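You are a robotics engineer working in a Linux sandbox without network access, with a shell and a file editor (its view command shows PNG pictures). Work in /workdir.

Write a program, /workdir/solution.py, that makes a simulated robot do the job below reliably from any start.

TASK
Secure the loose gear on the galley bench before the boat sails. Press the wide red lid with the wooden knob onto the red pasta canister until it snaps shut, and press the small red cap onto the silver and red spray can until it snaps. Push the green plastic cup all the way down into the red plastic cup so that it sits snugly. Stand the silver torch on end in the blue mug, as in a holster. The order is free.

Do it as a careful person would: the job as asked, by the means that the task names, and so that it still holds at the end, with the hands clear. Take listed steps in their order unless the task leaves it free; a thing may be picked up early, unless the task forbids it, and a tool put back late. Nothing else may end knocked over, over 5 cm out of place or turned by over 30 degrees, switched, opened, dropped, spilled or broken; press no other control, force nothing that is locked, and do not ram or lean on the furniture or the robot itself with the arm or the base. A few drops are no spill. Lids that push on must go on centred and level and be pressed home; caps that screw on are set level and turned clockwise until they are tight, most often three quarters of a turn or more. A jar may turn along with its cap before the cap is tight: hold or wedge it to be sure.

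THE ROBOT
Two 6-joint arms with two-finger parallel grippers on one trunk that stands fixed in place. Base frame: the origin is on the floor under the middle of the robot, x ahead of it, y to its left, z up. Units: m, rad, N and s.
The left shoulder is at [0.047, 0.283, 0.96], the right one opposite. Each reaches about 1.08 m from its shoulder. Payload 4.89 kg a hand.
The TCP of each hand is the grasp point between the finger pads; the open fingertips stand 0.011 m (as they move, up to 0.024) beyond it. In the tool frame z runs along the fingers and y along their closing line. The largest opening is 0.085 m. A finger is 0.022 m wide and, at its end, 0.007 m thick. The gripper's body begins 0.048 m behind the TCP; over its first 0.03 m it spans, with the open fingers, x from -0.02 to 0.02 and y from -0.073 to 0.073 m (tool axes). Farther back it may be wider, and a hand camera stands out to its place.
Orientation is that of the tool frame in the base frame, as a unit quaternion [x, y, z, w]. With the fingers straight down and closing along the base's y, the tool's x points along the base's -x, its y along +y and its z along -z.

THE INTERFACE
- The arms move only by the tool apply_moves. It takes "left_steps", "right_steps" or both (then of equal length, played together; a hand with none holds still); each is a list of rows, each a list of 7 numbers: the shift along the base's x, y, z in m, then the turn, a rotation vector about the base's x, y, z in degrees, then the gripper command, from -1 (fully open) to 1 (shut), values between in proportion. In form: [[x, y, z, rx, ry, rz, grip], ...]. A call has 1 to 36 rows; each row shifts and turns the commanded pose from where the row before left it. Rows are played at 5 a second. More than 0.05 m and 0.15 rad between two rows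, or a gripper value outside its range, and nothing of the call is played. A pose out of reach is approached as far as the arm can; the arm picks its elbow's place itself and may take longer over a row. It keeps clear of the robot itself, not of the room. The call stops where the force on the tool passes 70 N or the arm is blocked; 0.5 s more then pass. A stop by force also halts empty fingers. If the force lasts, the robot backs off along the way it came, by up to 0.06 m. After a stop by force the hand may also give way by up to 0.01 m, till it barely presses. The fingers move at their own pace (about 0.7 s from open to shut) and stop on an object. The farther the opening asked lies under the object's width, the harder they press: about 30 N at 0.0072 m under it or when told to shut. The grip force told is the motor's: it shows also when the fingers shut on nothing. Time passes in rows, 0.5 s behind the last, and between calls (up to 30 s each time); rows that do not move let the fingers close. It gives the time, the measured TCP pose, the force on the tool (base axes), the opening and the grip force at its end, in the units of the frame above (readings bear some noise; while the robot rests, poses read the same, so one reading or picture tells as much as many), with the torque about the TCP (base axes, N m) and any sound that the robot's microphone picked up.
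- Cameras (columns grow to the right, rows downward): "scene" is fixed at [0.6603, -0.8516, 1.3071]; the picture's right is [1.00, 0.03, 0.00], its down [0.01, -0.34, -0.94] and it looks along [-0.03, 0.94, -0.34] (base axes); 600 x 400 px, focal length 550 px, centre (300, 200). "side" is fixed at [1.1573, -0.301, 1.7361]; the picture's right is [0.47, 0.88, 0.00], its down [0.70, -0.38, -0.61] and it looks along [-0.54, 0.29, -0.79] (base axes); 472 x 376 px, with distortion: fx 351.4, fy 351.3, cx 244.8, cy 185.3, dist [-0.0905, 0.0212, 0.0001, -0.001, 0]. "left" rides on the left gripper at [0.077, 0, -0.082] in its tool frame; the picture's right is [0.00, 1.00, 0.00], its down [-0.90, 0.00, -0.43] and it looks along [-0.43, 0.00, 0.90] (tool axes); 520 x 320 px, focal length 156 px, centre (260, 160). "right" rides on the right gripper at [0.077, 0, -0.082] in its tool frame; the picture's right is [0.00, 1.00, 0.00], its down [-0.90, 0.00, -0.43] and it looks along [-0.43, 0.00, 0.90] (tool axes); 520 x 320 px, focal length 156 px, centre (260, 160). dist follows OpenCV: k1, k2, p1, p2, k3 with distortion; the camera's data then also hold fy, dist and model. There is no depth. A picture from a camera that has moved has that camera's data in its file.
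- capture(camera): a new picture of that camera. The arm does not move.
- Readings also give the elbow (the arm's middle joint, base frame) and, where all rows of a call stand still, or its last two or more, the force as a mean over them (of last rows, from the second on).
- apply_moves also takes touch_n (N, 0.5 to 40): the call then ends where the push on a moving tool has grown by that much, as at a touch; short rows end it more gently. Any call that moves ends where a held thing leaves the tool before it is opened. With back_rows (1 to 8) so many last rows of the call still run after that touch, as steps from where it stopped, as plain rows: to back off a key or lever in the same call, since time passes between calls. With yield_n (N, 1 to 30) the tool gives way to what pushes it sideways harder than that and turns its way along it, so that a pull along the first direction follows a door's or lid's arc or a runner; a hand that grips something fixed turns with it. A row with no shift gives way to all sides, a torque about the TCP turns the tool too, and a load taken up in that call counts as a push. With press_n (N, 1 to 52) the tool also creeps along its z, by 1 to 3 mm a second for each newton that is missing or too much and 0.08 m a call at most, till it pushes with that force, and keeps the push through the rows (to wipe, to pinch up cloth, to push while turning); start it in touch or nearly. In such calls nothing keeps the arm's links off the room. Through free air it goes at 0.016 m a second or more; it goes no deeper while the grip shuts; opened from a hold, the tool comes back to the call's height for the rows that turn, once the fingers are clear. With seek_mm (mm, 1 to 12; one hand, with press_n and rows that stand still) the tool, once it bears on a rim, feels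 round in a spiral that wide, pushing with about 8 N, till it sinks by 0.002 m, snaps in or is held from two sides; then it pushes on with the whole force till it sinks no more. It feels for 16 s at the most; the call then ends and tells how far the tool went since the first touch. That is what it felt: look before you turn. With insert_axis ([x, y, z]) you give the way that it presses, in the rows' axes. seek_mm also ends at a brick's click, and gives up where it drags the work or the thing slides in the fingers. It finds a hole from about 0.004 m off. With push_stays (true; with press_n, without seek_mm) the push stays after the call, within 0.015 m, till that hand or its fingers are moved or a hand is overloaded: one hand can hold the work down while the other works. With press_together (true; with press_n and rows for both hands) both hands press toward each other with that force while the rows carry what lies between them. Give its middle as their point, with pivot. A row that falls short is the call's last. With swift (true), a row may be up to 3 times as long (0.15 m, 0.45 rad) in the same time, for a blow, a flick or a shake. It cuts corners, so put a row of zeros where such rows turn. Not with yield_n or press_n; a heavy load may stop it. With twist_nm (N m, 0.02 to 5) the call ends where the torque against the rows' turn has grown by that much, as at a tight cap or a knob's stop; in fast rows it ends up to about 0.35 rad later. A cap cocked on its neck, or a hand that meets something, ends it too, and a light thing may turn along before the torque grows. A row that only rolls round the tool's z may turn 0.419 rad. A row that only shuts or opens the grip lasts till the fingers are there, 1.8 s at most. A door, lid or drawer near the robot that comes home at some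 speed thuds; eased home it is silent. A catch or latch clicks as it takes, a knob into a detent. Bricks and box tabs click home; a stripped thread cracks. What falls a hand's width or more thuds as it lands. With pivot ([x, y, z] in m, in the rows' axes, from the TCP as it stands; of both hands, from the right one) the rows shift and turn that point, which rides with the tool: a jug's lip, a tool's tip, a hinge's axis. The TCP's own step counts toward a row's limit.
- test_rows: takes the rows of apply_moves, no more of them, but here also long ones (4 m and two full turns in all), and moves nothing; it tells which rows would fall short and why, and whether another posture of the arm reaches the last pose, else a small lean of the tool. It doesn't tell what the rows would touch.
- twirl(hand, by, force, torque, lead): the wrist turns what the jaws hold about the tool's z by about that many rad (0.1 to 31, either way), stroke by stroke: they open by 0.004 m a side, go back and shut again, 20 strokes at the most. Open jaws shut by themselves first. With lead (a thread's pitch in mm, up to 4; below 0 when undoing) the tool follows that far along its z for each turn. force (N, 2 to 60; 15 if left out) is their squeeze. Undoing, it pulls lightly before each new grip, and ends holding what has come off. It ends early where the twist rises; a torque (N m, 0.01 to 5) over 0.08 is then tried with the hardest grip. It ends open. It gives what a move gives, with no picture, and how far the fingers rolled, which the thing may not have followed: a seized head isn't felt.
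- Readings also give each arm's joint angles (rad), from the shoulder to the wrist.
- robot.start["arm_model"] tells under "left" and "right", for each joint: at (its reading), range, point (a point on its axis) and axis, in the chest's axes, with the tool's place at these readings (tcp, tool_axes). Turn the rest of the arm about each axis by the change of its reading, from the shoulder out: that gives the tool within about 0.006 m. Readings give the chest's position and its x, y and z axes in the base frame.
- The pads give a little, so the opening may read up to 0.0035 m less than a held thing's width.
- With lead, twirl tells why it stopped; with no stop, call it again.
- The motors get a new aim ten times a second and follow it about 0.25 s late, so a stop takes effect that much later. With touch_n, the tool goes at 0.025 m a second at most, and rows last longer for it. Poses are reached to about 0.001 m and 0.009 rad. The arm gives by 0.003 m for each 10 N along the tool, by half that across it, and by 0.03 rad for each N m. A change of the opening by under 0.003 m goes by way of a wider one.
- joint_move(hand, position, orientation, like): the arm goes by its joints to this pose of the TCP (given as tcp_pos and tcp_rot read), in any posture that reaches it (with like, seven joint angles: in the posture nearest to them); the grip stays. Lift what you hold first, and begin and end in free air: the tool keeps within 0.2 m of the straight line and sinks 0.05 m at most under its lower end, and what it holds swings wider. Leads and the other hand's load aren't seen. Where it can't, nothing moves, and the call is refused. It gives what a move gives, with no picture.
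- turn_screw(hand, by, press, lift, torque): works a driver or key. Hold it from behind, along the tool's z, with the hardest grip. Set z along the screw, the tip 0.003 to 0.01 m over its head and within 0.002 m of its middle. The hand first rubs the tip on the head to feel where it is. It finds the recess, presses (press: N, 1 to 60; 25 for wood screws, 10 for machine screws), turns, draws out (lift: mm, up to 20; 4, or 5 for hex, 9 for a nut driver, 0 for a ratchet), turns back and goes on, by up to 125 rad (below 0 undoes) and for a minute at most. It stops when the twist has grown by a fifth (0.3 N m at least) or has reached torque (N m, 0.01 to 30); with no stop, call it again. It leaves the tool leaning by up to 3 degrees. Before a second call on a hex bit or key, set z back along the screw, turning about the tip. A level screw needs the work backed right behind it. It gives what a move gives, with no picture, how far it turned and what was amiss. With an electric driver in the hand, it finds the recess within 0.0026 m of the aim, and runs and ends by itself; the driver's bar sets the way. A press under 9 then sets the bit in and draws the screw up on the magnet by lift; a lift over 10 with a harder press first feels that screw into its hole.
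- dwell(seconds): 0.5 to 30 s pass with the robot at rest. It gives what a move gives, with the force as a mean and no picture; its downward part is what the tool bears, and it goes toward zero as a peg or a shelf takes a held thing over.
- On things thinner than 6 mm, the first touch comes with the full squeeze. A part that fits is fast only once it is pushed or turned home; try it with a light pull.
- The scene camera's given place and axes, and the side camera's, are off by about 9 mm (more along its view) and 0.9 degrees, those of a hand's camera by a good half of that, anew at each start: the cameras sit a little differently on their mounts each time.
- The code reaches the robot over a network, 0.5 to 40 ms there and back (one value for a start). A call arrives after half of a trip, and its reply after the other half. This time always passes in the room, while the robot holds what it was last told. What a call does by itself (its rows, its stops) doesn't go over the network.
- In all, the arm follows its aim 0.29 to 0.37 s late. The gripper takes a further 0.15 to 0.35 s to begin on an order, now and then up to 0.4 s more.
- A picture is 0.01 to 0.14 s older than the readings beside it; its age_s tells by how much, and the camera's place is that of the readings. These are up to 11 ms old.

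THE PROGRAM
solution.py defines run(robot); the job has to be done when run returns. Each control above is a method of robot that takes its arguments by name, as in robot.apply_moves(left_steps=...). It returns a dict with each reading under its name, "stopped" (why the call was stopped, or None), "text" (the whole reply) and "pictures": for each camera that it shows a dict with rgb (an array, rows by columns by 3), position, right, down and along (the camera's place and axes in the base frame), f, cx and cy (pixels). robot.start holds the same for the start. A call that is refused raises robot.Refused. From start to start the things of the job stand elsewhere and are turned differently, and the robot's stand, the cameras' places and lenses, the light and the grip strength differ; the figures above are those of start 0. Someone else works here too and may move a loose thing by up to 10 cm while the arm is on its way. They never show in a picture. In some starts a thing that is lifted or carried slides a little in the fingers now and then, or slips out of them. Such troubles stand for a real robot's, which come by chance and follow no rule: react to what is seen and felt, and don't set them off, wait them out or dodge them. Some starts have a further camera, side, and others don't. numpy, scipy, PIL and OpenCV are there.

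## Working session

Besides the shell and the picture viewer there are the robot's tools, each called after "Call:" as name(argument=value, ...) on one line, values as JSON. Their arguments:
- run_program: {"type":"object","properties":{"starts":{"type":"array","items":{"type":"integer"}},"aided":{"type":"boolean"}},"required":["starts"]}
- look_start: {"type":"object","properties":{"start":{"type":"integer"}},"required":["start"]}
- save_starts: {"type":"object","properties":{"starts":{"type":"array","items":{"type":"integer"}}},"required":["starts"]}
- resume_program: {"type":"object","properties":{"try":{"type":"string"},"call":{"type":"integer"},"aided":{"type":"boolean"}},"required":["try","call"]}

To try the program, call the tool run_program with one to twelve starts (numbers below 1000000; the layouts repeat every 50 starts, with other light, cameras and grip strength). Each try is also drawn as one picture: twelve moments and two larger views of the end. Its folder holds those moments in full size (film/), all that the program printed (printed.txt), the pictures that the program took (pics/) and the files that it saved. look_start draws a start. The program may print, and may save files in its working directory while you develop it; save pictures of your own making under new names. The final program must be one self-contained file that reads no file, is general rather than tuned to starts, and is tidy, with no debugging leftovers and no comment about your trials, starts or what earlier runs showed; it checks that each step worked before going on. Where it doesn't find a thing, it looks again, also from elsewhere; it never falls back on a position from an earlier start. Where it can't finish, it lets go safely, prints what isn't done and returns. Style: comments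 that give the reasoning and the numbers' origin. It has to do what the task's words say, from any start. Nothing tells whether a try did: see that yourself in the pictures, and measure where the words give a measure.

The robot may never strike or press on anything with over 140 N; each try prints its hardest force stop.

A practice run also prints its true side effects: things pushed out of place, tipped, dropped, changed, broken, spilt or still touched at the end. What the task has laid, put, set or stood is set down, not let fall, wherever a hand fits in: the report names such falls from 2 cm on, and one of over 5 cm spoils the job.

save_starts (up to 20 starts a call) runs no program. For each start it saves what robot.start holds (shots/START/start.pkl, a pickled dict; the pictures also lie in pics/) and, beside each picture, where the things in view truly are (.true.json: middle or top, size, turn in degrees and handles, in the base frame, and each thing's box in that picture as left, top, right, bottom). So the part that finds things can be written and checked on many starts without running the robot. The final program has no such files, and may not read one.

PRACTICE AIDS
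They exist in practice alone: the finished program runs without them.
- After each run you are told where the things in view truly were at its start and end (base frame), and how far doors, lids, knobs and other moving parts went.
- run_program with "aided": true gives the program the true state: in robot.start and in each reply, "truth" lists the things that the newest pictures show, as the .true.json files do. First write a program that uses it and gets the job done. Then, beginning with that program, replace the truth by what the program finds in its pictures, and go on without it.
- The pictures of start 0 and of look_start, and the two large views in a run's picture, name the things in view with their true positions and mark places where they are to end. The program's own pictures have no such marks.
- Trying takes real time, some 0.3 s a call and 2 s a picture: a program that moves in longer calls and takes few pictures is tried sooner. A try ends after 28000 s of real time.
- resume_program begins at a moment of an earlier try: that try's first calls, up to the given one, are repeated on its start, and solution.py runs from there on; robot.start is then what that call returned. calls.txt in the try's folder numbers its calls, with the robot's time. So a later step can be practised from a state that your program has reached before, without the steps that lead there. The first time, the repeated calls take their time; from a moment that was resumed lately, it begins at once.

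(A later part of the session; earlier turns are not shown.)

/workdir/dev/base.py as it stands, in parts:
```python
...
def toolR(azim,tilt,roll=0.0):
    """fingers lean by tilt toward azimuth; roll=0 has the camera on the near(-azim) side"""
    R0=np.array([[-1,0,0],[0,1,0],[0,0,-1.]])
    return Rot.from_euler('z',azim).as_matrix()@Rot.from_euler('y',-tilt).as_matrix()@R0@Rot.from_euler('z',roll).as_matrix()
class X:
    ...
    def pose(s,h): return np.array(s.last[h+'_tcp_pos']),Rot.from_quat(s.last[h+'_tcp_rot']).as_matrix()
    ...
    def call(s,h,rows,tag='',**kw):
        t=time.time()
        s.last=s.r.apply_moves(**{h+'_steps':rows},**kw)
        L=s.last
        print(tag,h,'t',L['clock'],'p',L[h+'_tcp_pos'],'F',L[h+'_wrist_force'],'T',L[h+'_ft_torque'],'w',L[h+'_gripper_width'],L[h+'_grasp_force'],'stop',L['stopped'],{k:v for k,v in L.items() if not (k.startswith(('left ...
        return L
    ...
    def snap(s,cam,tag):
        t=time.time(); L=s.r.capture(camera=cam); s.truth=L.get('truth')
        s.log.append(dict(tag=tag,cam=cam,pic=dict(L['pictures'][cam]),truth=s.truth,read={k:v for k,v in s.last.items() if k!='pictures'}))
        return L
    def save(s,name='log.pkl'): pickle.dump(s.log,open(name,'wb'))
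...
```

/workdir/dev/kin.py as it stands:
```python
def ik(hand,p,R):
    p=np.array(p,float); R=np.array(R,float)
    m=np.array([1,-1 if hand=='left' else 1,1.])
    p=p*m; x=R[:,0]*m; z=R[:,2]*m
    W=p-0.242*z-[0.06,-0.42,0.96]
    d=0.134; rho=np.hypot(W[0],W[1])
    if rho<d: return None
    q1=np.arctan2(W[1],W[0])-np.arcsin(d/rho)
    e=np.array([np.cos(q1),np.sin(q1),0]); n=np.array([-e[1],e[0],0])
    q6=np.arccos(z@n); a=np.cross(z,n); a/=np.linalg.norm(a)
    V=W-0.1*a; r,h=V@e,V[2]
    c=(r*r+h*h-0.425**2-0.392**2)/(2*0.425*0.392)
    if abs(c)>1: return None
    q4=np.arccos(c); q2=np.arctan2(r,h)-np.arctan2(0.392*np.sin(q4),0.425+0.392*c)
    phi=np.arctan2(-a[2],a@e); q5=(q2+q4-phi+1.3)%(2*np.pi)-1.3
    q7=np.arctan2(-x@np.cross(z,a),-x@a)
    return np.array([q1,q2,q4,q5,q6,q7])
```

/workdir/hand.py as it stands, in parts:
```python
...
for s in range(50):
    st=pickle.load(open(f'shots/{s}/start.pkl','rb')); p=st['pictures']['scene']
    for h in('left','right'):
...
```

View /workdir/v/c.png

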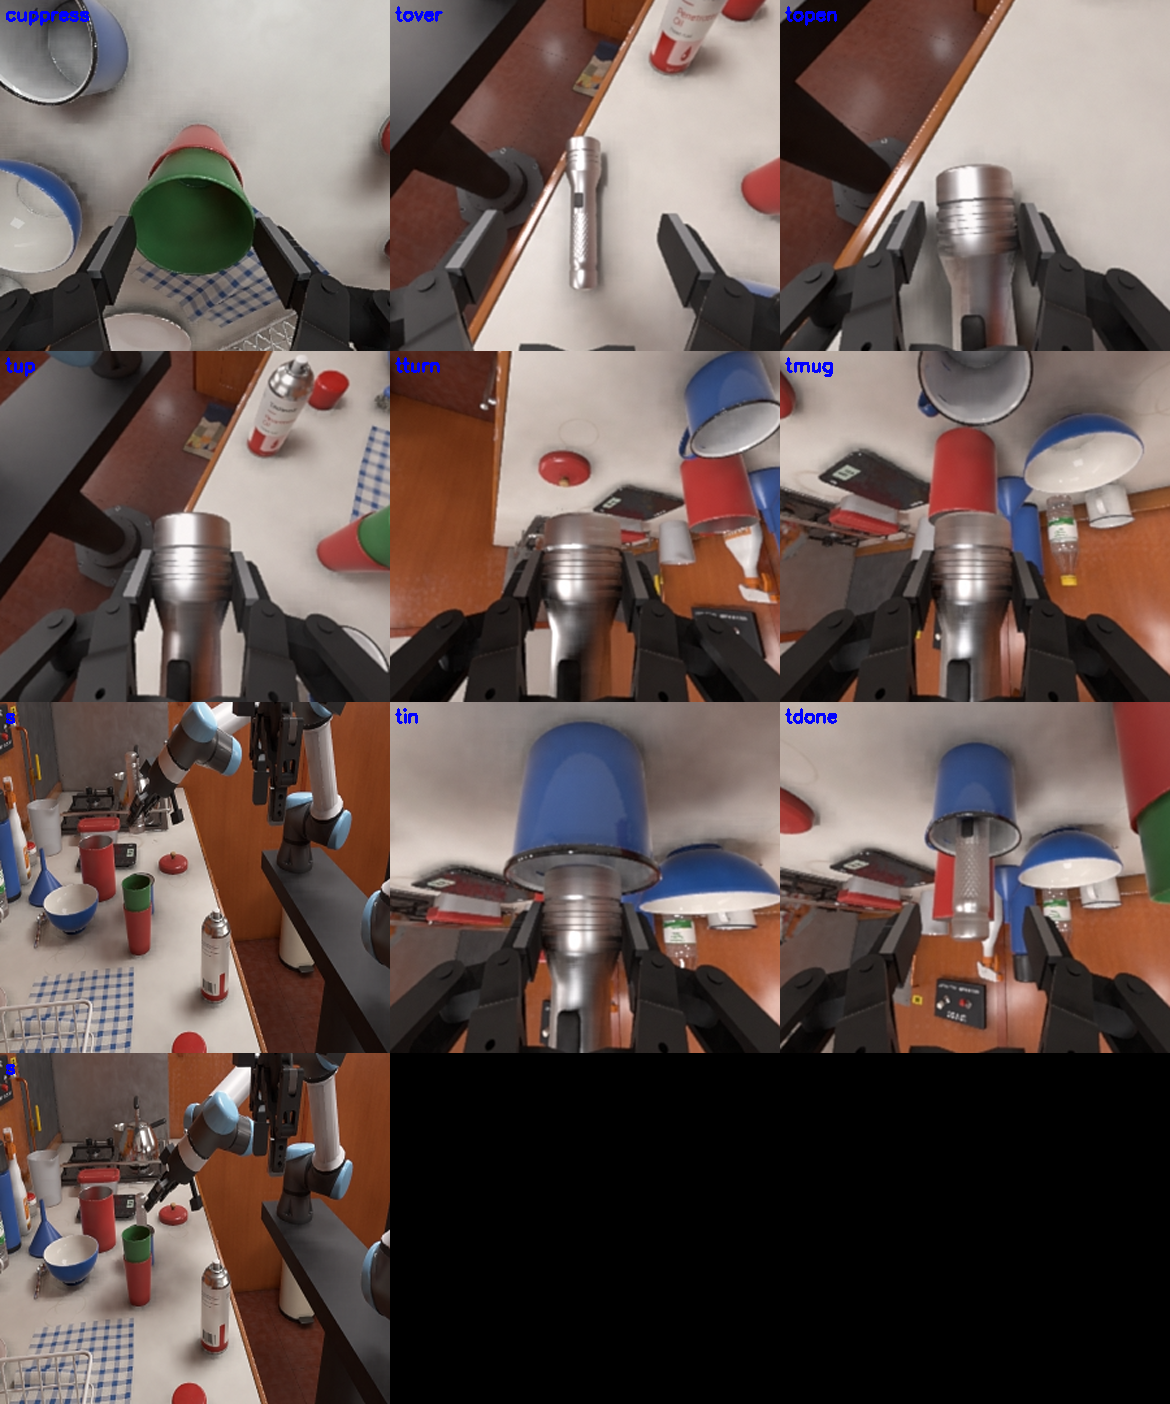

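```bash
cd /workdir; python3 -c "
import pickle
for e in pickle.load(open('runs/008_start4/log.pkl','rb'))[:7]: print(e['tag'],e['read']['clock'],[(t['centre'],t['yaw']) for t in e['truth'] if t['name']=='torch'])
"
cat dev/base.py dev/kin.py > dev/collect.py; cat >> dev/collect.py <<'E'
def R5(q): return toolR(q[3],q[4])
def eased(a,b,g):
    a=np.array(a,float);b=np.array(b,float)
    n=int(np.ceil(max(np.linalg.norm(b[:3]-a[:3])/0.045,np.linalg.norm(b[3:]-a[3:])/0.14)*1.3))+3
    t=np.linspace(0,1,n+1); v=np.minimum(1,np.minimum((t[1:])*n/2,((1-t[:-1])*n/4)**2)); s=np.r_[0,np.cumsum(v)/v.sum()]
    P=[a+(b-a)*k for k in s]
    return [list(q[:3]-p[:3])+list(np.degrees(Rot.from_matrix(R5(q)@R5(p).T).as_rotvec()))+[g] for p,q in zip(P,P[1:])]
def run(robot):
    x=X(robot); rng=np.random.default_rng(int(robot.start['left_tcp_pos'][0]*1e4))
    aim={h:np.r_[x.pose(h)[0],0,0] for h in('left','right')}
    known={}
    def note(tr):
        for t in tr or []:
            n=t['name']
            if n=='lid': n={0.066:'cap',0.112:'lid'}.get(t['size'][0],'x')
            if n=='spare beaker': known['red']=np.array(t['top'])
            if n=='plastic cup' and 'red' in known and np.linalg.norm(known['red'][:2]-t['centre'][:2])>0.02: n='green'
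            if n in('cap','lid','green','torch','canister','penetrating oil can','enamel mug'): known[n]=np.array(t['centre'])
    note(robot.start['truth'])
    def go(**goal):
        rows={h:eased(aim[h],q,-1) for h,q in goal.items()}
        n=max(map(len,rows.values()))+1
        for h in rows: rows[h]+=[[0]*6+[-1]]*(n-len(rows[h])); aim[h]=np.array(goal[h],float)
        for i in range(0,n,36):
            x.last=robot.apply_moves(**{h+'_steps':r[i:i+36] for h,r in rows.items()})
            if x.last['stopped']: print('STOP',x.last['stopped'])
        for h in goal: print(h,n,'err mm',((x.pose(h)[0]-aim[h][:3])*1000).round(1),np.degrees(Rot.from_matrix(x.pose(h)[1]@R5(aim[h]).T).magnitude()).round(2))
    for q in ([0.60,-0.22,1.22,0,0],[0.84,-0.20,1.15,0,0.26],[0.66,-0.40,1.12,-1.3,-0.26],[0.70,-0.17,1.12,1.3,0],[0.62,-0.24,1.13,2.6,-0.35]):
        go(right=q,left=np.array(q)*[1,-1,1,-1,1])
        for h in('right','left'): x.snap(h,'survey'); note(x.truth)
    park={'right':[0.4,-0.45,1.25,0,0],'left':[0.4,0.45,1.25,0,0]}
    go(**park)
    for h,names in(('right',['lid','canister','enamel mug','red']),('left',['torch','green','penetrating oil can','cap'])):
        for n in names:
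            if n not in known: continue
            for k in range(2):
                for _ in range(200):
                    psi=rng.uniform(-2.2,2.2); th=rng.uniform(-0.3,0.4)
                    q=np.r_[known[n][:2]+rng.uniform(-0.03,0.03,2)+0.04*np.array([np.cos(psi),np.sin(psi)]),rng.uniform(1.06,1.1),psi,th]
                    path=[ik(h,p[:3],R5(p)) for p in np.linspace(aim[h],q,20)]
                    if all(j is not None and j[2]>0.3 and abs(j[5])<2.9 for j in path): break
                else: continue
                go(**{h:q}); x.snap(h,n); note(x.truth)
        go(**{h:park[h]})
    x.save()
E
cp dev/collect.py solution.py
```

```text
cupover 3.1 [([0.508, -0.02, 0.882], 114.0)]
cupopen 6.5 [([0.508, -0.02, 0.882], 114.0)]
cupin 17.3 [([0.508, -0.02, 0.882], 114.0)]
cupin 23.9 [([0.508, -0.02, 0.882], 114.0)]
cuppress 41.0 [([0.508, -0.02, 0.882], 114.0)]
tover 50.6 [([0.508, -0.02, 0.882], 114.0)]
topen 55.2 [([0.547, -0.091, 0.882], 118.0)]
```

Call:
run_program(starts=[5,18,35,10], aided=true)

```text
start 5: the program ran to its end; ended at 104 s after 50 calls; force stops 0; side effects: none; picture: runs/009_start5/film.png
truly, at the start (base frame, m): canister middle [0.886, -0.321, 0.927], turned 23.0 degrees; penetrating oil can middle [0.595, 0.191, 0.941], turned 122.0 degrees; plastic cup middle [0.769, -0.185, 0.91], turned 151.0 degrees; spare beaker top [0.75, -0.054, 0.864], turned 157.0 degrees; torch middle [0.613, -0.016, 0.882], turned -50.0 degrees; mug blue top [0.616, -0.278, 0.864], turned -7.0 degrees; enamel mug middle [0.631, -0.28, 0.9], turned -7.0 degrees; lid middle [0.64, -0.41, 0.882], turned -90.0 degrees; lid middle [0.66, 0.33, 0.883], turned -90.0 degrees; plastic cup middle [0.75, -0.054, 0.91],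 turned 157.0 degrees
truly, at the end (base frame, m): canister middle [0.886, -0.321, 0.927], turned 23.0 degrees; penetrating oil can middle [0.595, 0.191, 0.941], turned 122.0 degrees; plastic cup middle [0.769, -0.185, 0.91], turned 151.0 degrees; spare beaker top [0.75, -0.054, 0.864], turned 157.0 degrees; torch middle [0.613, -0.016, 0.882], turned -50.0 degrees; mug blue top [0.616, -0.278, 0.864], turned -7.0 degrees; lid middle [0.64, -0.41, 0.882], turned -90.0 degrees
truly, parts that move: spray bottle trigger turns from 0 (shut) to 20 (open) degrees: -0 at the start, -0 to -0 on the way, -0 at the end; kitchen scale tare button slides from 0 (shut) to 2 (open) mm: -0 at the start, -0 to -0 on the way, -0 at the end
right 9 err mm [ 0.   0.2 -0.1] 0.0
left 9 err mm [0.3 0.4 0.4] 0.0
right 12 err mm [ 0.2 -0.3 -0.9] 0.23
left 12 err mm [ 0.5 -0.6 -0.3] 0.24
right 18 err mm [ 0.6 -0.2 -0.3] 0.23
left 18 err mm [ 0.9 -0.1 -0.5] 0.3
right 29 err mm [ 1.3  0.6 -0.2] 0.27
left 29 err mm [ 1.3 -0.6 -0.5] 0.19
right 17 err mm [ 0.7  1.3 -1.1] 0.27
left 17 err mm [ 1.4 -1.8 -1. ] 0.18
right 29 err mm [ 0.2  1.  -2. ] 0.26
left 29 err mm [ 0.4 -1.1 -0.9] 0.38
right 19 err mm [ 1.1  1.4 -1.5] 0.15
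right 16 err mm [ 1.2  1.2 -0.9] 0.18
right 17 err mm [ 1.2  1.9 -0.4] 0.23
right 16 err mm [ 1.2  0.8 -0.1] 0.21
right 13 err mm [0.7 0.5 0.5] 0.11
right 18 err mm [ 1.2  1.2 -0.8] 0.39
right 17 err mm [ 0.6  1.  -0.3] 0.28
right 11 err mm [ 0.7  1.7 -0.5] 0.21
right 20 err mm [ 0.4  0.3 -0.9] 0.28
left 21 err mm [ 0.1 -0.8 -1.4] 0.34
left 27 err mm [-0.9 -0.1 -0.2] 0.48
left 19 err mm [-0.6 -0.7 -0.6] 0.18
left 6 err mm [-0.9 -0.9 -0.4] 0.17
left 15 err mm [-1.2 -1.1 -2.3] 0.3
left 10 err mm [-0.9 -0.1 -1.5] 0.1
left 28 err mm [-0.3 -0.8 -0.6] 0.24
left 28 err mm [-1.8 -0.7 -0.2] 0.23
left 18 err mm [-0.3 -1.   0.2] 0.28

start 18: the program ran to its end; ended at 102 s after 50 calls; force stops 0; side effects: none; picture: runs/009_start18/film.png
truly, at the start (base frame, m): canister middle [0.73, -0.25, 0.927], turned -90.0 degrees; penetrating oil can middle [0.658, 0.2, 0.941], turned -102.0 degrees; plastic cup middle [0.808, 0.219, 0.911], turned 4.0 degrees; spare beaker top [0.843, -0.214, 0.864], turned -167.0 degrees; torch middle [0.538, 0.165, 0.882], turned 114.0 degrees; mug blue top [0.662, -0.058, 0.864], turned 172.0 degrees; lid middle [0.61, 0.38, 0.883], turned -90.0 degrees; lid middle [0.59, -0.36, 0.882], turned -90.0 degrees; enamel mug middle [0.647, -0.056, 0.9], turned 172.0 degrees
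truly, at the end (base frame, m): canister middle [0.73, -0.25, 0.927], turned -90.0 degrees; penetrating oil can middle [0.658, 0.2, 0.941], turned -102.0 degrees; plastic cup middle [0.808, 0.219, 0.911], turned 4.0 degrees; spare beaker top [0.843, -0.214, 0.864], turned -167.0 degrees; torch middle [0.538, 0.165, 0.882], turned 114.0 degrees; mug blue top [0.662, -0.058, 0.864], turned 172.0 degrees; lid middle [0.61, 0.38, 0.883], turned -90.0 degrees; lid middle [0.59, -0.36, 0.882], turned -90.0 degrees
truly, parts that move: spray bottle trigger turns from 0 (shut) to 20 (open) degrees: -0 at the start, -0 to -0 on the way, -0 at the end; kitchen scale tare button slides from 0 (shut) to 2 (open) mm: -0 at the start, -0 to -0 on the way, -0 at the end
right 10 err mm [ 0.3  0.4 -0.8] 0.0
left 10 err mm [-0.5 -0.9  0.4] 0.0
right 12 err mm [ 1.1  0.8 -0.6] 0.31
left 12 err mm [ 0.5 -0.5  0.9] 0.08
right 18 err mm [-0.3  0.5 -0.7] 0.34
left 18 err mm [ 0.7 -0.3 -0.6] 0.29
right 29 err mm [ 0.3  1.5 -0.9] 0.15
left 29 err mm [-0.1 -0.7 -0.4] 0.22
right 17 err mm [ 1.8  2.6 -1.2] 0.35
left 17 err mm [ 0.7 -1.7 -2.8] 0.33
right 29 err mm [ 1.6  1.1 -1.1] 0.36
left 29 err mm [ 0.  -1.3 -2.3] 0.4
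right 16 err mm [ 1.4  0.2 -1.6] 0.29
right 7 err mm [ 0.7  1.  -2.2] 0.33
right 34 err mm [ 1.8  1.1 -1.1] 0.13
right 21 err mm [ 2.2  0.8 -1.4] 0.35
right 12 err mm [ 1.4  1.2 -2.3] 0.17
right 9 err mm [ 1.2  0.6 -2.1] 0.13
right 11 err mm [ 2.4  1.7 -2.2] 0.19
right 9 err mm [ 0.7  1.  -2.1] 0.31
right 20 err mm [-0.2  0.8 -1.7] 0.2
left 15 err mm [ 0.5 -1.2  0.1] 0.32
left 16 err mm [ 1.2 -1.3 -1.3] 0.16
left 36 err mm [-0.2 -2.  -2.3] 0.12
left 23 err mm [ 0.1 -0.7 -3.7] 0.12
left 9 err mm [-1.4 -0.4 -3.9] 0.16
left 15 err mm [-0.1 -1.6 -4.4] 0.28
left 15 err mm [-0.6 -2.  -3.9] 0.38
left 19 err mm [ 0.9 -0.5 -3.1] 0.25
left 22 err mm [ 0.2 -1.5 -3.5] 0.34

start 35: the program ran to its end; ended at 108 s after 47 calls; force stops 0; side effects: none; picture: runs/009_start35/film.png
truly, at the start (base frame, m): canister middle [0.853, -0.159, 0.927], turned 82.0 degrees; penetrating oil can middle [0.595, 0.203, 0.941], turned -39.0 degrees; plastic cup middle [1.002, 0.187, 0.911], turned -118.0 degrees; spare beaker top [0.837, 0.007, 0.864], turned 166.0 degrees; torch middle [0.711, 0.136, 0.882], turned -88.0 degrees; mug blue top [0.679, -0.151, 0.864], turned 119.0 degrees; enamel mug middle [0.672, -0.138, 0.9], turned 119.0 degrees
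truly, at the end (base frame, m): canister middle [0.853, -0.159, 0.927], turned 82.0 degrees; penetrating oil can middle [0.595, 0.203, 0.941], turned -39.0 degrees; plastic cup middle [1.002, 0.187, 0.911], turned -118.0 degrees; spare beaker top [0.837, 0.007, 0.864], turned 166.0 degrees; torch middle [0.711, 0.136, 0.882], turned -88.0 degrees; mug blue top [0.679, -0.151, 0.864], turned 119.0 degrees
truly, parts that move: spray bottle trigger turns from 0 (shut) to 20 (open) degrees: -0 at the start, -0 to -0 on the way, -0 at the end; kitchen scale tare button slides from 0 (shut) to 2 (open) mm: -0 at the start, -0 to -0 on the way, -0 at the end
right 9 err mm [ 0.7 -0.8 -0.4] 0.11
left 9 err mm [-1.   0.4 -1.2] 0.0
right 12 err mm [ 0.1 -0.2  0.1] 0.04
left 12 err mm [-1.   0.   0.1] 0.12
right 18 err mm [ 1.1  0.9 -1. ] 0.27
left 18 err mm [ 0.  -0.7 -0.3] 0.19
right 29 err mm [ 0.8  1.1 -1. ] 0.12
left 29 err mm [ 0.2 -1.2 -0.5] 0.18
right 17 err mm [ 0.4  1.2 -1. ] 0.12
left 17 err mm [ 0.5 -1.1 -1.5] 0.31
right 29 err mm [-0.1  1.9 -1. ] 0.11
left 29 err mm [-0.2 -0.6 -1.9] 0.16
right 19 err mm [-0.4  1.9 -2.4] 0.26
right 24 err mm [ 0.9 -0.1 -1.3] 0.11
right 20 err mm [ 1.7 -0.  -1.7] 0.37
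right 35 err mm [ 1.8 -0.5 -1.8] 0.32
right 18 err mm [ 2.1 -0.3 -2. ] 0.23
right 9 err mm [ 1.1 -0.2 -2.8] 0.14
right 13 err mm [ 1.2 -0.2 -3. ] 0.11
right 5 err mm [ 0.6  0.3 -2.6] 0.3
right 24 err mm [ 1.3 -0.2 -3.6] 0.26
left 22 err mm [ 0.8 -1.2 -2.3] 0.23
left 37 err mm [ 0.  -0.3 -3.3] 0.38
left 32 err mm [-0.5  0.1 -3.2] 0.23
left 23 err mm [ 0.   0.7 -2.3] 0.29
left 17 err mm [ 0.8  1.2 -2. ] 0.12
left 13 err mm [ 0.5  1.2 -2.8] 0.2
left 16 err mm [ 2.2  1.1 -3.4] 0.4

start 10: the program ran to its end; ended at 113 s after 52 calls; force stops 0; side effects: none; picture: runs/009_start10/film.png
truly, at the start (base frame, m): canister middle [0.703, -0.252, 0.927], turned 97.0 degrees; penetrating oil can middle [0.652, 0.249, 0.941], turned 175.0 degrees; plastic cup middle [0.741, 0.104, 0.911], turned 148.0 degrees; spare beaker top [0.745, -0.089, 0.864], turned -146.0 degrees; torch middle [0.517, 0.13, 0.882], turned -121.0 degrees; mug blue top [0.516, -0.15, 0.864], turned -112.0 degrees; lid middle [0.61, 0.33, 0.883], turned -90.0 degrees; dish brush middle [0.735, 0.47, 0.88], turned -88.0 degrees; enamel mug middle [0.51, -0.164, 0.9], turned -112.0 degrees; dish cloth middle [0.84, 0.181, 0.862]; top drawer unit drawer middle [0.689, 0.405, 0.743], slid to 0.0 (shut 0.0, open 0.475)
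truly, at the end (base frame, m): canister middle [0.703, -0.252, 0.927], turned 97.0 degrees; penetrating oil can middle [0.652, 0.249, 0.941], turned 175.0 degrees; plastic cup middle [0.741, 0.104, 0.911], turned 148.0 degrees; spare beaker top [0.745, -0.089, 0.864], turned -146.0 degrees; torch middle [0.517, 0.13, 0.882], turned -121.0 degrees; mug blue top [0.516, -0.15, 0.864], turned -112.0 degrees; lid middle [0.59, -0.41, 0.882], turned -90.0 degrees; lid middle [0.61, 0.33, 0.883], turned -90.0 degrees
truly, parts that move: top drawer unit drawer slides from 0 (shut) to 475 (open) mm: 0 at the start, 0 to 0 on the way, 0 at the end; spray bottle trigger turns from 0 (shut) to 20 (open) degrees: -0 at the start, -0 to -0 on the way, -0 at the end; kitchen scale tare button slides from 0 (shut) to 2 (open) mm: -0 at the start, -0 to -0 on the way, -0 at the end
right 10 err mm [ 0.4 -0.3 -0.4] 0.0
left 10 err mm [-0.6  0.2  0.6] 0.0
right 12 err mm [ 0.8 -0.3 -0.3] 0.17
left 12 err mm [ 0.3  0.  -0.1] 0.14
right 18 err mm [ 1.2  0.1 -0.4] 0.21
left 18 err mm [ 0.7 -0.1 -0.3] 0.27
right 29 err mm [ 1.9  1.1 -0.7] 0.21
left 29 err mm [ 1.1 -0.7 -0.1] 0.4
right 17 err mm [ 1.2  1.5 -1.1] 0.37
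left 17 err mm [ 1.4 -1.4 -0.4] 0.27
right 29 err mm [ 0.6  0.8 -1.9] 0.16
left 29 err mm [ 0.4 -0.2 -1.5] 0.2
right 15 err mm [ 0.7  0.2 -1.3] 0.19
right 13 err mm [ 0.5  0.8 -1.6] 0.19
right 35 err mm [-0.3  0.5 -2.1] 0.35
right 9 err mm [-0.1  1.6 -1.4] 0.17
right 11 err mm [ 0.1  1.3 -1.3] 0.32
right 21 err mm [-0.   0.4 -1.5] 0.17
right 13 err mm [-1.2  0.7 -1.7] 0.04
right 12 err mm [-0.3  0.8 -1.2] 0.21
right 20 err mm [-1.1  0.4 -1. ] 0.2
left 15 err mm [ 0.3 -0.4 -1.5] 0.15
left 11 err mm [ 0.1 -0.1 -1.1] 0.22
left 12 err mm [ 0.7 -0.1 -1.2] 0.22
left 24 err mm [ 0.2 -0.3 -1.5] 0.27
left 34 err mm [ 2.  -0.1 -1.5] 0.26
left 41 err mm [-0.  -0.  -2.2] 0.22
left 37 err mm [ 1.1 -1.4 -3.2] 0.45
left 7 err mm [ 1.2 -1.1 -3.1] 0.17
left 20 err mm [ 1.6 -1.3 -3.1] 0.28
```

```bash
cd /workdir; ls runs; grep -l STOP runs/*/printed.txt
```

```text
004_start3
005_start3
006_start3
007_start3
008_start4
009_start10
009_start18
009_start35
009_start5
```

```bash
cd /workdir; mkdir -p src; cat > dev/vis0.py <<'E'
import numpy as np, cv2, pickle, glob
from scipy import ndimage, optimize
from scipy.spatial.transform import Rotation
np.set_printoptions(precision=4,suppress=True,linewidth=200)
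BENCH=0.86; UP=np.array([0,0,1.])
def unit(v): return v/np.maximum(np.linalg.norm(v,axis=-1,keepdims=True),1e-9)
PROF=dict(
 canister=[(0,.053),(.135,.053)],
 lid=[(0,.056),(.015,.056),(.020,.051)],
 cap=[(0,.033),(.042,.0325),(.046,.029)],
 can=[(0,.033),(.133,.033)],
 red=[(0,.027),(.1,.0365)],green=[(0,.027),(.1,.0365)],
 mug=[(0,.038),(.006,.041),(.08,.043)],
 torch=[(0,.022),(.033,.022),(.055,.015),(.167,.015)])
def contour(prof,base,axis,eye,nphi=48,gap=0.004):
    prof=np.array(prof,float); z,r=prof.T
    d=eye-base; h=d@axis; e1=d-h*axis; D=np.linalg.norm(e1); e1/=D; e2=np.cross(axis,e1)
    n=np.vstack([[-1,0],unit(np.c_[-np.diff(r),np.diff(z)]),[1,0]])  # (nz,nr)
    P=[];T=[];I=[]
    phi=(np.arange(nphi)+.5)*2*np.pi/nphi
    for i in range(len(z)):
        f=[n[k,1]*(D*np.cos(phi)-r[i])+n[k,0]*(h-z[i]) for k in(i,i+1)]
        for p in phi[f[0]*f[1]<0]:
            P.append((i,0,p)); T.append(-np.sin(p)*e1+np.cos(p)*e2)
    for i in range(len(z)-1):
        nz,nr=n[i+1]; c=(r[i]-nz*(h-z[i])/nr)/D
        if abs(c)>=1: continue
        m=int(np.ceil((z[i+1]-z[i])/gap))
        for t in (np.arange(m)+.5)/m:
            for p in(np.arccos(c),-np.arccos(c)):
                P.append((i,t,p)); T.append((z[i+1]-z[i])*axis+(r[i+1]-r[i])*(np.cos(p)*e1+np.sin(p)*e2))
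    P=np.array(P); s=P[:,0]+P[:,1]; dirs=np.cos(P[:,2:])*e1+np.sin(P[:,2:])*e2
    return s,dirs,np.array(T)
def pts(prof,base,axis,s,dirs):
    prof=np.asarray(prof); k=np.arange(len(prof))
    return base+np.interp(s,k,prof[:,0])[:,None]*axis+np.interp(s,k,prof[:,1])[:,None]*dirs
class View:
    def __init__(s,e):
        p=e['pic']; s.hand=e['cam']; s.tag=e['tag']; s.rgb=p['rgb']; s.c=np.array(p['position']); s.A=np.array([p['right'],p['down'],p['along']]).T
        s.f=p['f']; s.o=np.array([p['cx'],p['cy']])-0.5; s.read=e['read']; s.truth=things(e['truth'])
    def cam(s,m): return s.c+s.A@m[:3], s.A@Rotation.from_rotvec(m[3:6]).as_matrix()
    def proj(s,P,m):
        c,A=s.cam(m); q=(P-c)@A; return s.f*q[...,:2]/np.maximum(q[...,2:],1e-3)+s.o
def things(tr,out=None):
    out={} if out is None else out
    for t in tr:
        if t['name']=='spare beaker': out['red']=np.r_[t['top'][:2],0]
    for t in tr:
        n=t['name']
        if n=='lid': n={0.066:'cap',0.112:'lid'}.get(t['size'][0],'x')
        if n=='plastic cup': n='cup'
        if n=='mug blue': out['mug']=np.r_[t['top'][:2],0]
        if n=='penetrating oil can': n='can'
        if n in('cap','lid','can','canister','torch'): out[n]=np.r_[t['centre'][:2],np.radians(t['yaw'])]
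        if n=='cup': out.setdefault('cups',[]).append(np.r_[t['centre'][:2],0])
    return out
def load(d):
    V=[View(e) for e in pickle.load(open(d+'/log.pkl','rb'))]
    T={}
    for v in V:
        for k,p in v.truth.items():
            if k!='cups':
                if k in T and np.linalg.norm(T[k][:2]-p[:2])>0.003: print(d,k,'moved')
                T.setdefault(k,p)
    for v in V:
        for p in v.truth.get('cups',[]):
            if np.linalg.norm(p[:2]-T['red'][:2])>0.02: T.setdefault('green',p)
    return V,T
def place(k,p):
    if k!='torch': return np.r_[p[:2],BENCH+(0.001 if k=='green' else 0)],UP
    a=unit(np.array([-np.cos(p[2]),-np.sin(p[2]),-0.0]))
    return np.r_[p[:2],BENCH+0.022]-0.0835*a,a
def overlay(v,m,T,sc=3,P=PROF):
    im=cv2.resize(v.rgb[:,:,::-1],None,fx=sc,fy=sc,interpolation=cv2.INTER_CUBIC)
    for k,p in T.items():
        b,a=place(k,p); s,d,_=contour(P[k],b,a,v.cam(m)[0])
        for u in v.proj(pts(P[k],b,a,s,d),m):
            if np.abs(u).max()<1e3: cv2.circle(im,tuple(np.round((u+.5)*sc-.5).astype(int)),1,(0,255,0) if k!='green' else (255,0,255),-1)
    return im
def sample(img,uv): return cv2.remap(img,uv[...,0].astype(np.float32),uv[...,1].astype(np.float32),cv2.INTER_CUBIC,borderMode=cv2.BORDER_REPLICATE)
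def chan(v,k):
    I=v.rgb.astype(np.float32)
    if k=='green': return I[...,1]-(I[...,0]+I[...,2])/2
    if k=='mug': return I[...,2]-I[...,0]
    return I[...,0]-I[...,1]
def edges(v,m,k,prof,b,a,rad):
    c,A=v.cam(m); s,d,T=contour(prof,b,a,c); P=pts(prof,b,a,s,d); uv=v.proj(P,m)
    N=np.cross(P-c,T); N*=np.sign(((P-b-a*prof[-1][0]/2)*N).sum(1))[:,None]; n=unit((N@A)[:,:2])
    ok=(uv[:,0]>rad)&(uv[:,0]<519-rad)&(uv[:,1]>rad)&(uv[:,1]<319-rad)&((P-c)@A[:,2]>0.03)
    ok&=(uv[:,1]<180)|((abs(uv[:,0]-260)<45)&(uv[:,1]<260))
    if ok.sum()<5: return None
    s,d,uv,n=s[ok],d[ok],uv[ok],n[ok]
    t=np.arange(-rad-1,rad+1.01,0.25); L=sample(chan(v,k),uv[:,None]+t[None,:,None]*n[:,None])
    g=-ndimage.gaussian_filter1d(L,2.5,axis=1,order=1)*4; j=g[:,4:-4].argmax(1)+4; i=np.arange(len(j))
    y0,y1,y2=g[i,j-1],g[i,j],g[i,j+1]; off=t[j]+0.25*np.clip(0.5*(y0-y2)/np.minimum(y0-2*y1+y2,-1e-6),-1,1)
    ok=(y1>10)&(abs(off)<rad-0.2)
    return s[ok],d[ok],(uv+off[:,None]*n)[ok],n[ok]
E
cat > /tmp/fit.py <<'E'
import sys; sys.path.insert(0,'dev')
from vis0 import *
K=['canister','lid','cap','red','green']
out={}
for d in sorted(glob.glob('runs/009*')):
    V,T=load(d); x=np.zeros(12)
    M=lambda x,v: x[:6] if v.hand=='left' else x[6:12]
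    for rad in(8,5,3,2,2):
        O=[(v,k,e) for v in V for k in K if k in T for e in [edges(v,M(x,v),k,PROF[k],*place(k,T[k]),rad)] if e is not None]
        def res(x): return np.concatenate([((v.proj(pts(PROF[k],*place(k,T[k]),e[0],e[1]),M(x,v))-e[2])*e[3]).sum(1) for v,k,e in O])
        r=optimize.least_squares(res,x,loss='cauchy',f_scale=rad/5,x_scale=0.003,max_nfev=8); x=r.x
    print(d,x*1000,len(r.fun),np.median(abs(r.fun))); out[d]=x
pickle.dump(out,open('dev/m0.pkl','wb'))
V,T=load('runs/009_start5'); x=out['runs/009_start5']
ims=[overlay(v,x[:6] if v.hand=='left' else x[6:],T,2)[40:480,300:740] for v in V[10::2]]
cv2.imwrite('v/c.png',np.vstack([np.hstack(ims[:4]),np.hstack(ims[4:8])]))
E
time python3 /tmp/fit.py
```

```text
runs/009_start10 [  1.2334   3.2728   0.5405   5.3246   1.3869   6.8027   0.0992   4.6938 -10.2124  -3.5949  -0.5606   8.6633] 3253 0.38780998647316145
runs/009_start18 [-2.1824 -1.9829  3.1621  2.5019  6.6697 -2.39    0.5655 -0.1526  9.1888 10.536   8.3282 -5.7589] 3133 0.4274958395392114
runs/009_start35 [ 4.2521 -1.1477  7.1602  6.4681  5.7057  5.0478  2.384   6.3589 -0.4739 -2.1301  3.6239  5.6279] 3682 0.4305801512107096
runs/009_start5 [ 0.0755 -3.1833  1.5178  4.1247  7.4079  1.9631 -1.2984 -4.2403  5.5878  1.0059 -4.7022 12.9787] 3495 0.48775694962610183
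real	0m44.213s
user	0m44.436s
sys	0m0.590s
```

View /workdir/v/c.png

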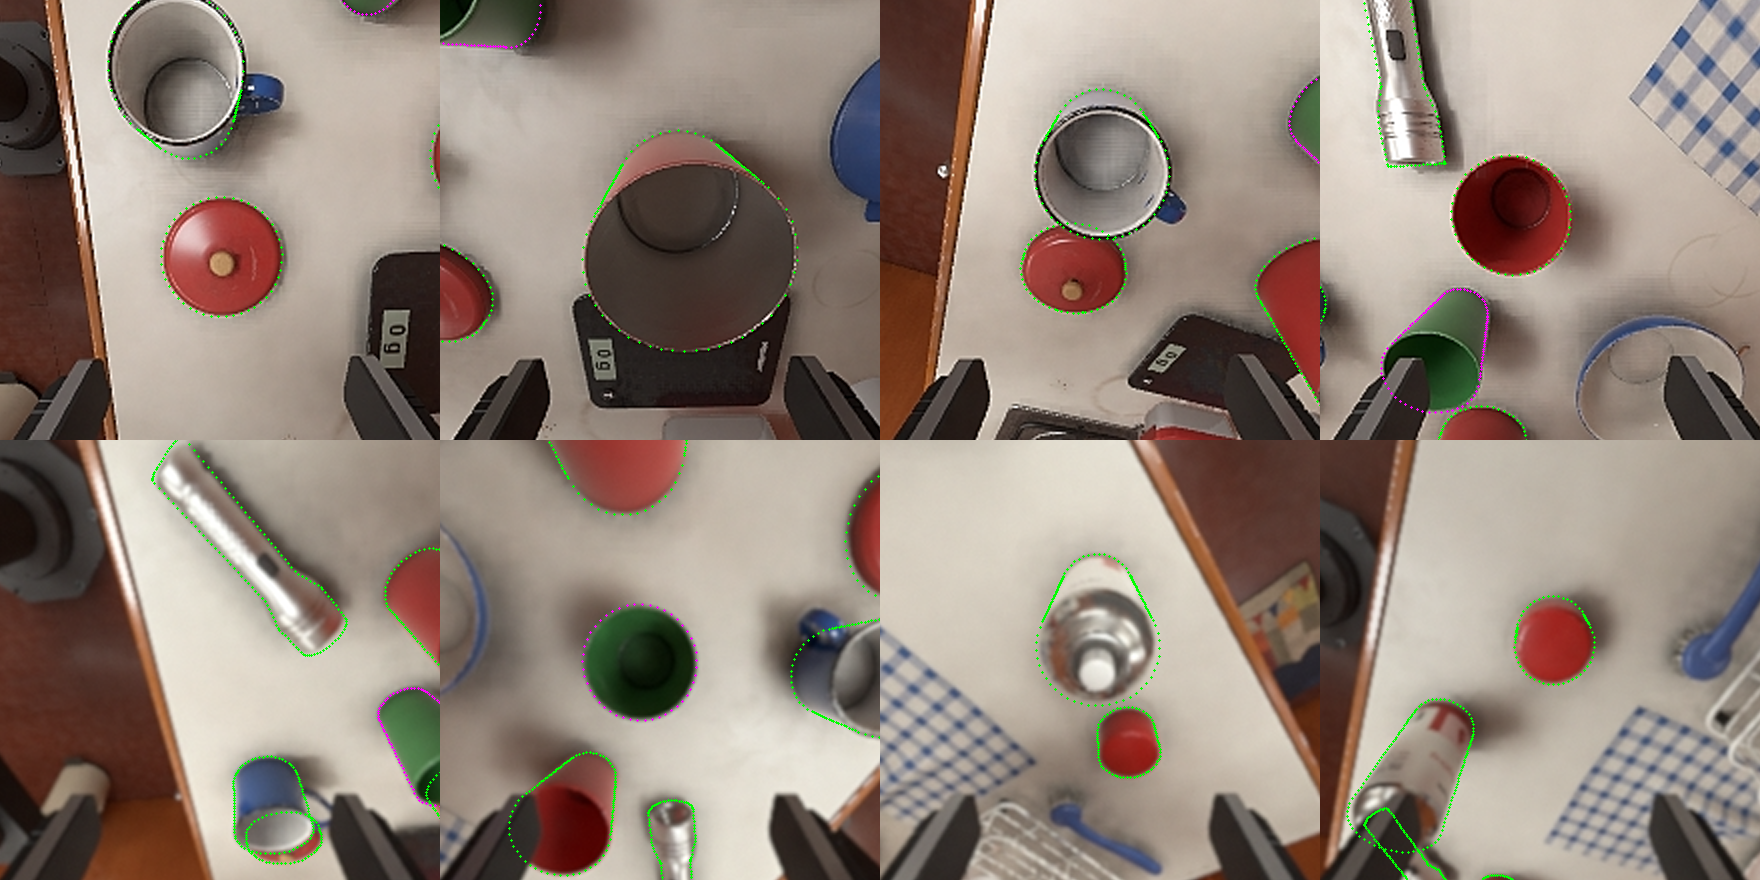

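```bash
cd /workdir; cat > /tmp/prof.py <<'E'
import sys; sys.path.insert(0,'dev')
from vis0 import *
import json
def proj(p,P):
    d=P-p['position']; z=d@p['along']; return np.stack([p['f']*(d@p['right'])/z+p['cx'],p['f']*(d@p['down'])/z+p['cy']],-1)
C={}
for s in range(50):
    st=pickle.load(open(f'shots/{s}/start.pkl','rb')); p=st['pictures']['scene']
    T=things(json.load(open(f'shots/{s}/pics/000_scene.true.json'))['things'])
    if 'cups' in T: T['green']=T.pop('cups')[0]
    for k,q in T.items():
        b,a=place(k,q); uv=proj(p,np.array([b,b+0.16*a*(k in('can','torch'))]))
        v=unit(b+0.06*a-p['position'])
        if (uv[:,1]<375).all() and (abs(uv[:,0]-300)<250).all(): C.setdefault(k,[]).append((np.linalg.norm(b-p['position'])*(1+1.5*abs(v@a)),s,b,a,p))
ims=[]
for k,i in(('can',0),('can',1),('torch',0),('torch',1),('lid',0),('mug',0),('green',0),('cap',0)):
    _,s,b,a,p=sorted(C[k],key=lambda c:c[0])[i]
    e=unit(np.cross(a,b-p['position'])); sc=0.3
    g=np.stack(np.meshgrid(np.arange(-65,65,sc),np.arange(185,-20,-sc)),-1)/1000
    uv=proj(p,b+g[...,:1]*e+g[...,1:]*a).astype(np.float32)-0.5
    im=cv2.remap(np.ascontiguousarray(p['rgb'][:,:,::-1]),uv[...,0],uv[...,1],cv2.INTER_CUBIC)
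    for z in range(0,185,20): cv2.line(im,(0,int((185-z)/sc)),(500,int((185-z)/sc)),(0,255,0),1)
    for x in range(-60,65,20): cv2.line(im,(int((x+65)/sc),0),(int((x+65)/sc),700),(0,255,0),1)
    cv2.putText(im,f'{s} {np.degrees(np.arcsin(abs(unit(b+0.06*a-p["position"])@a))):.0f}deg',(5,20),0,0.6,(255,0,0),2)
    ims.append(im)
cv2.imwrite('v/c.png',np.vstack([np.hstack(ims[:4]),np.hstack(ims[4:8])[230:]]))
E
python3 /tmp/prof.py
```

```text
(no output)
```

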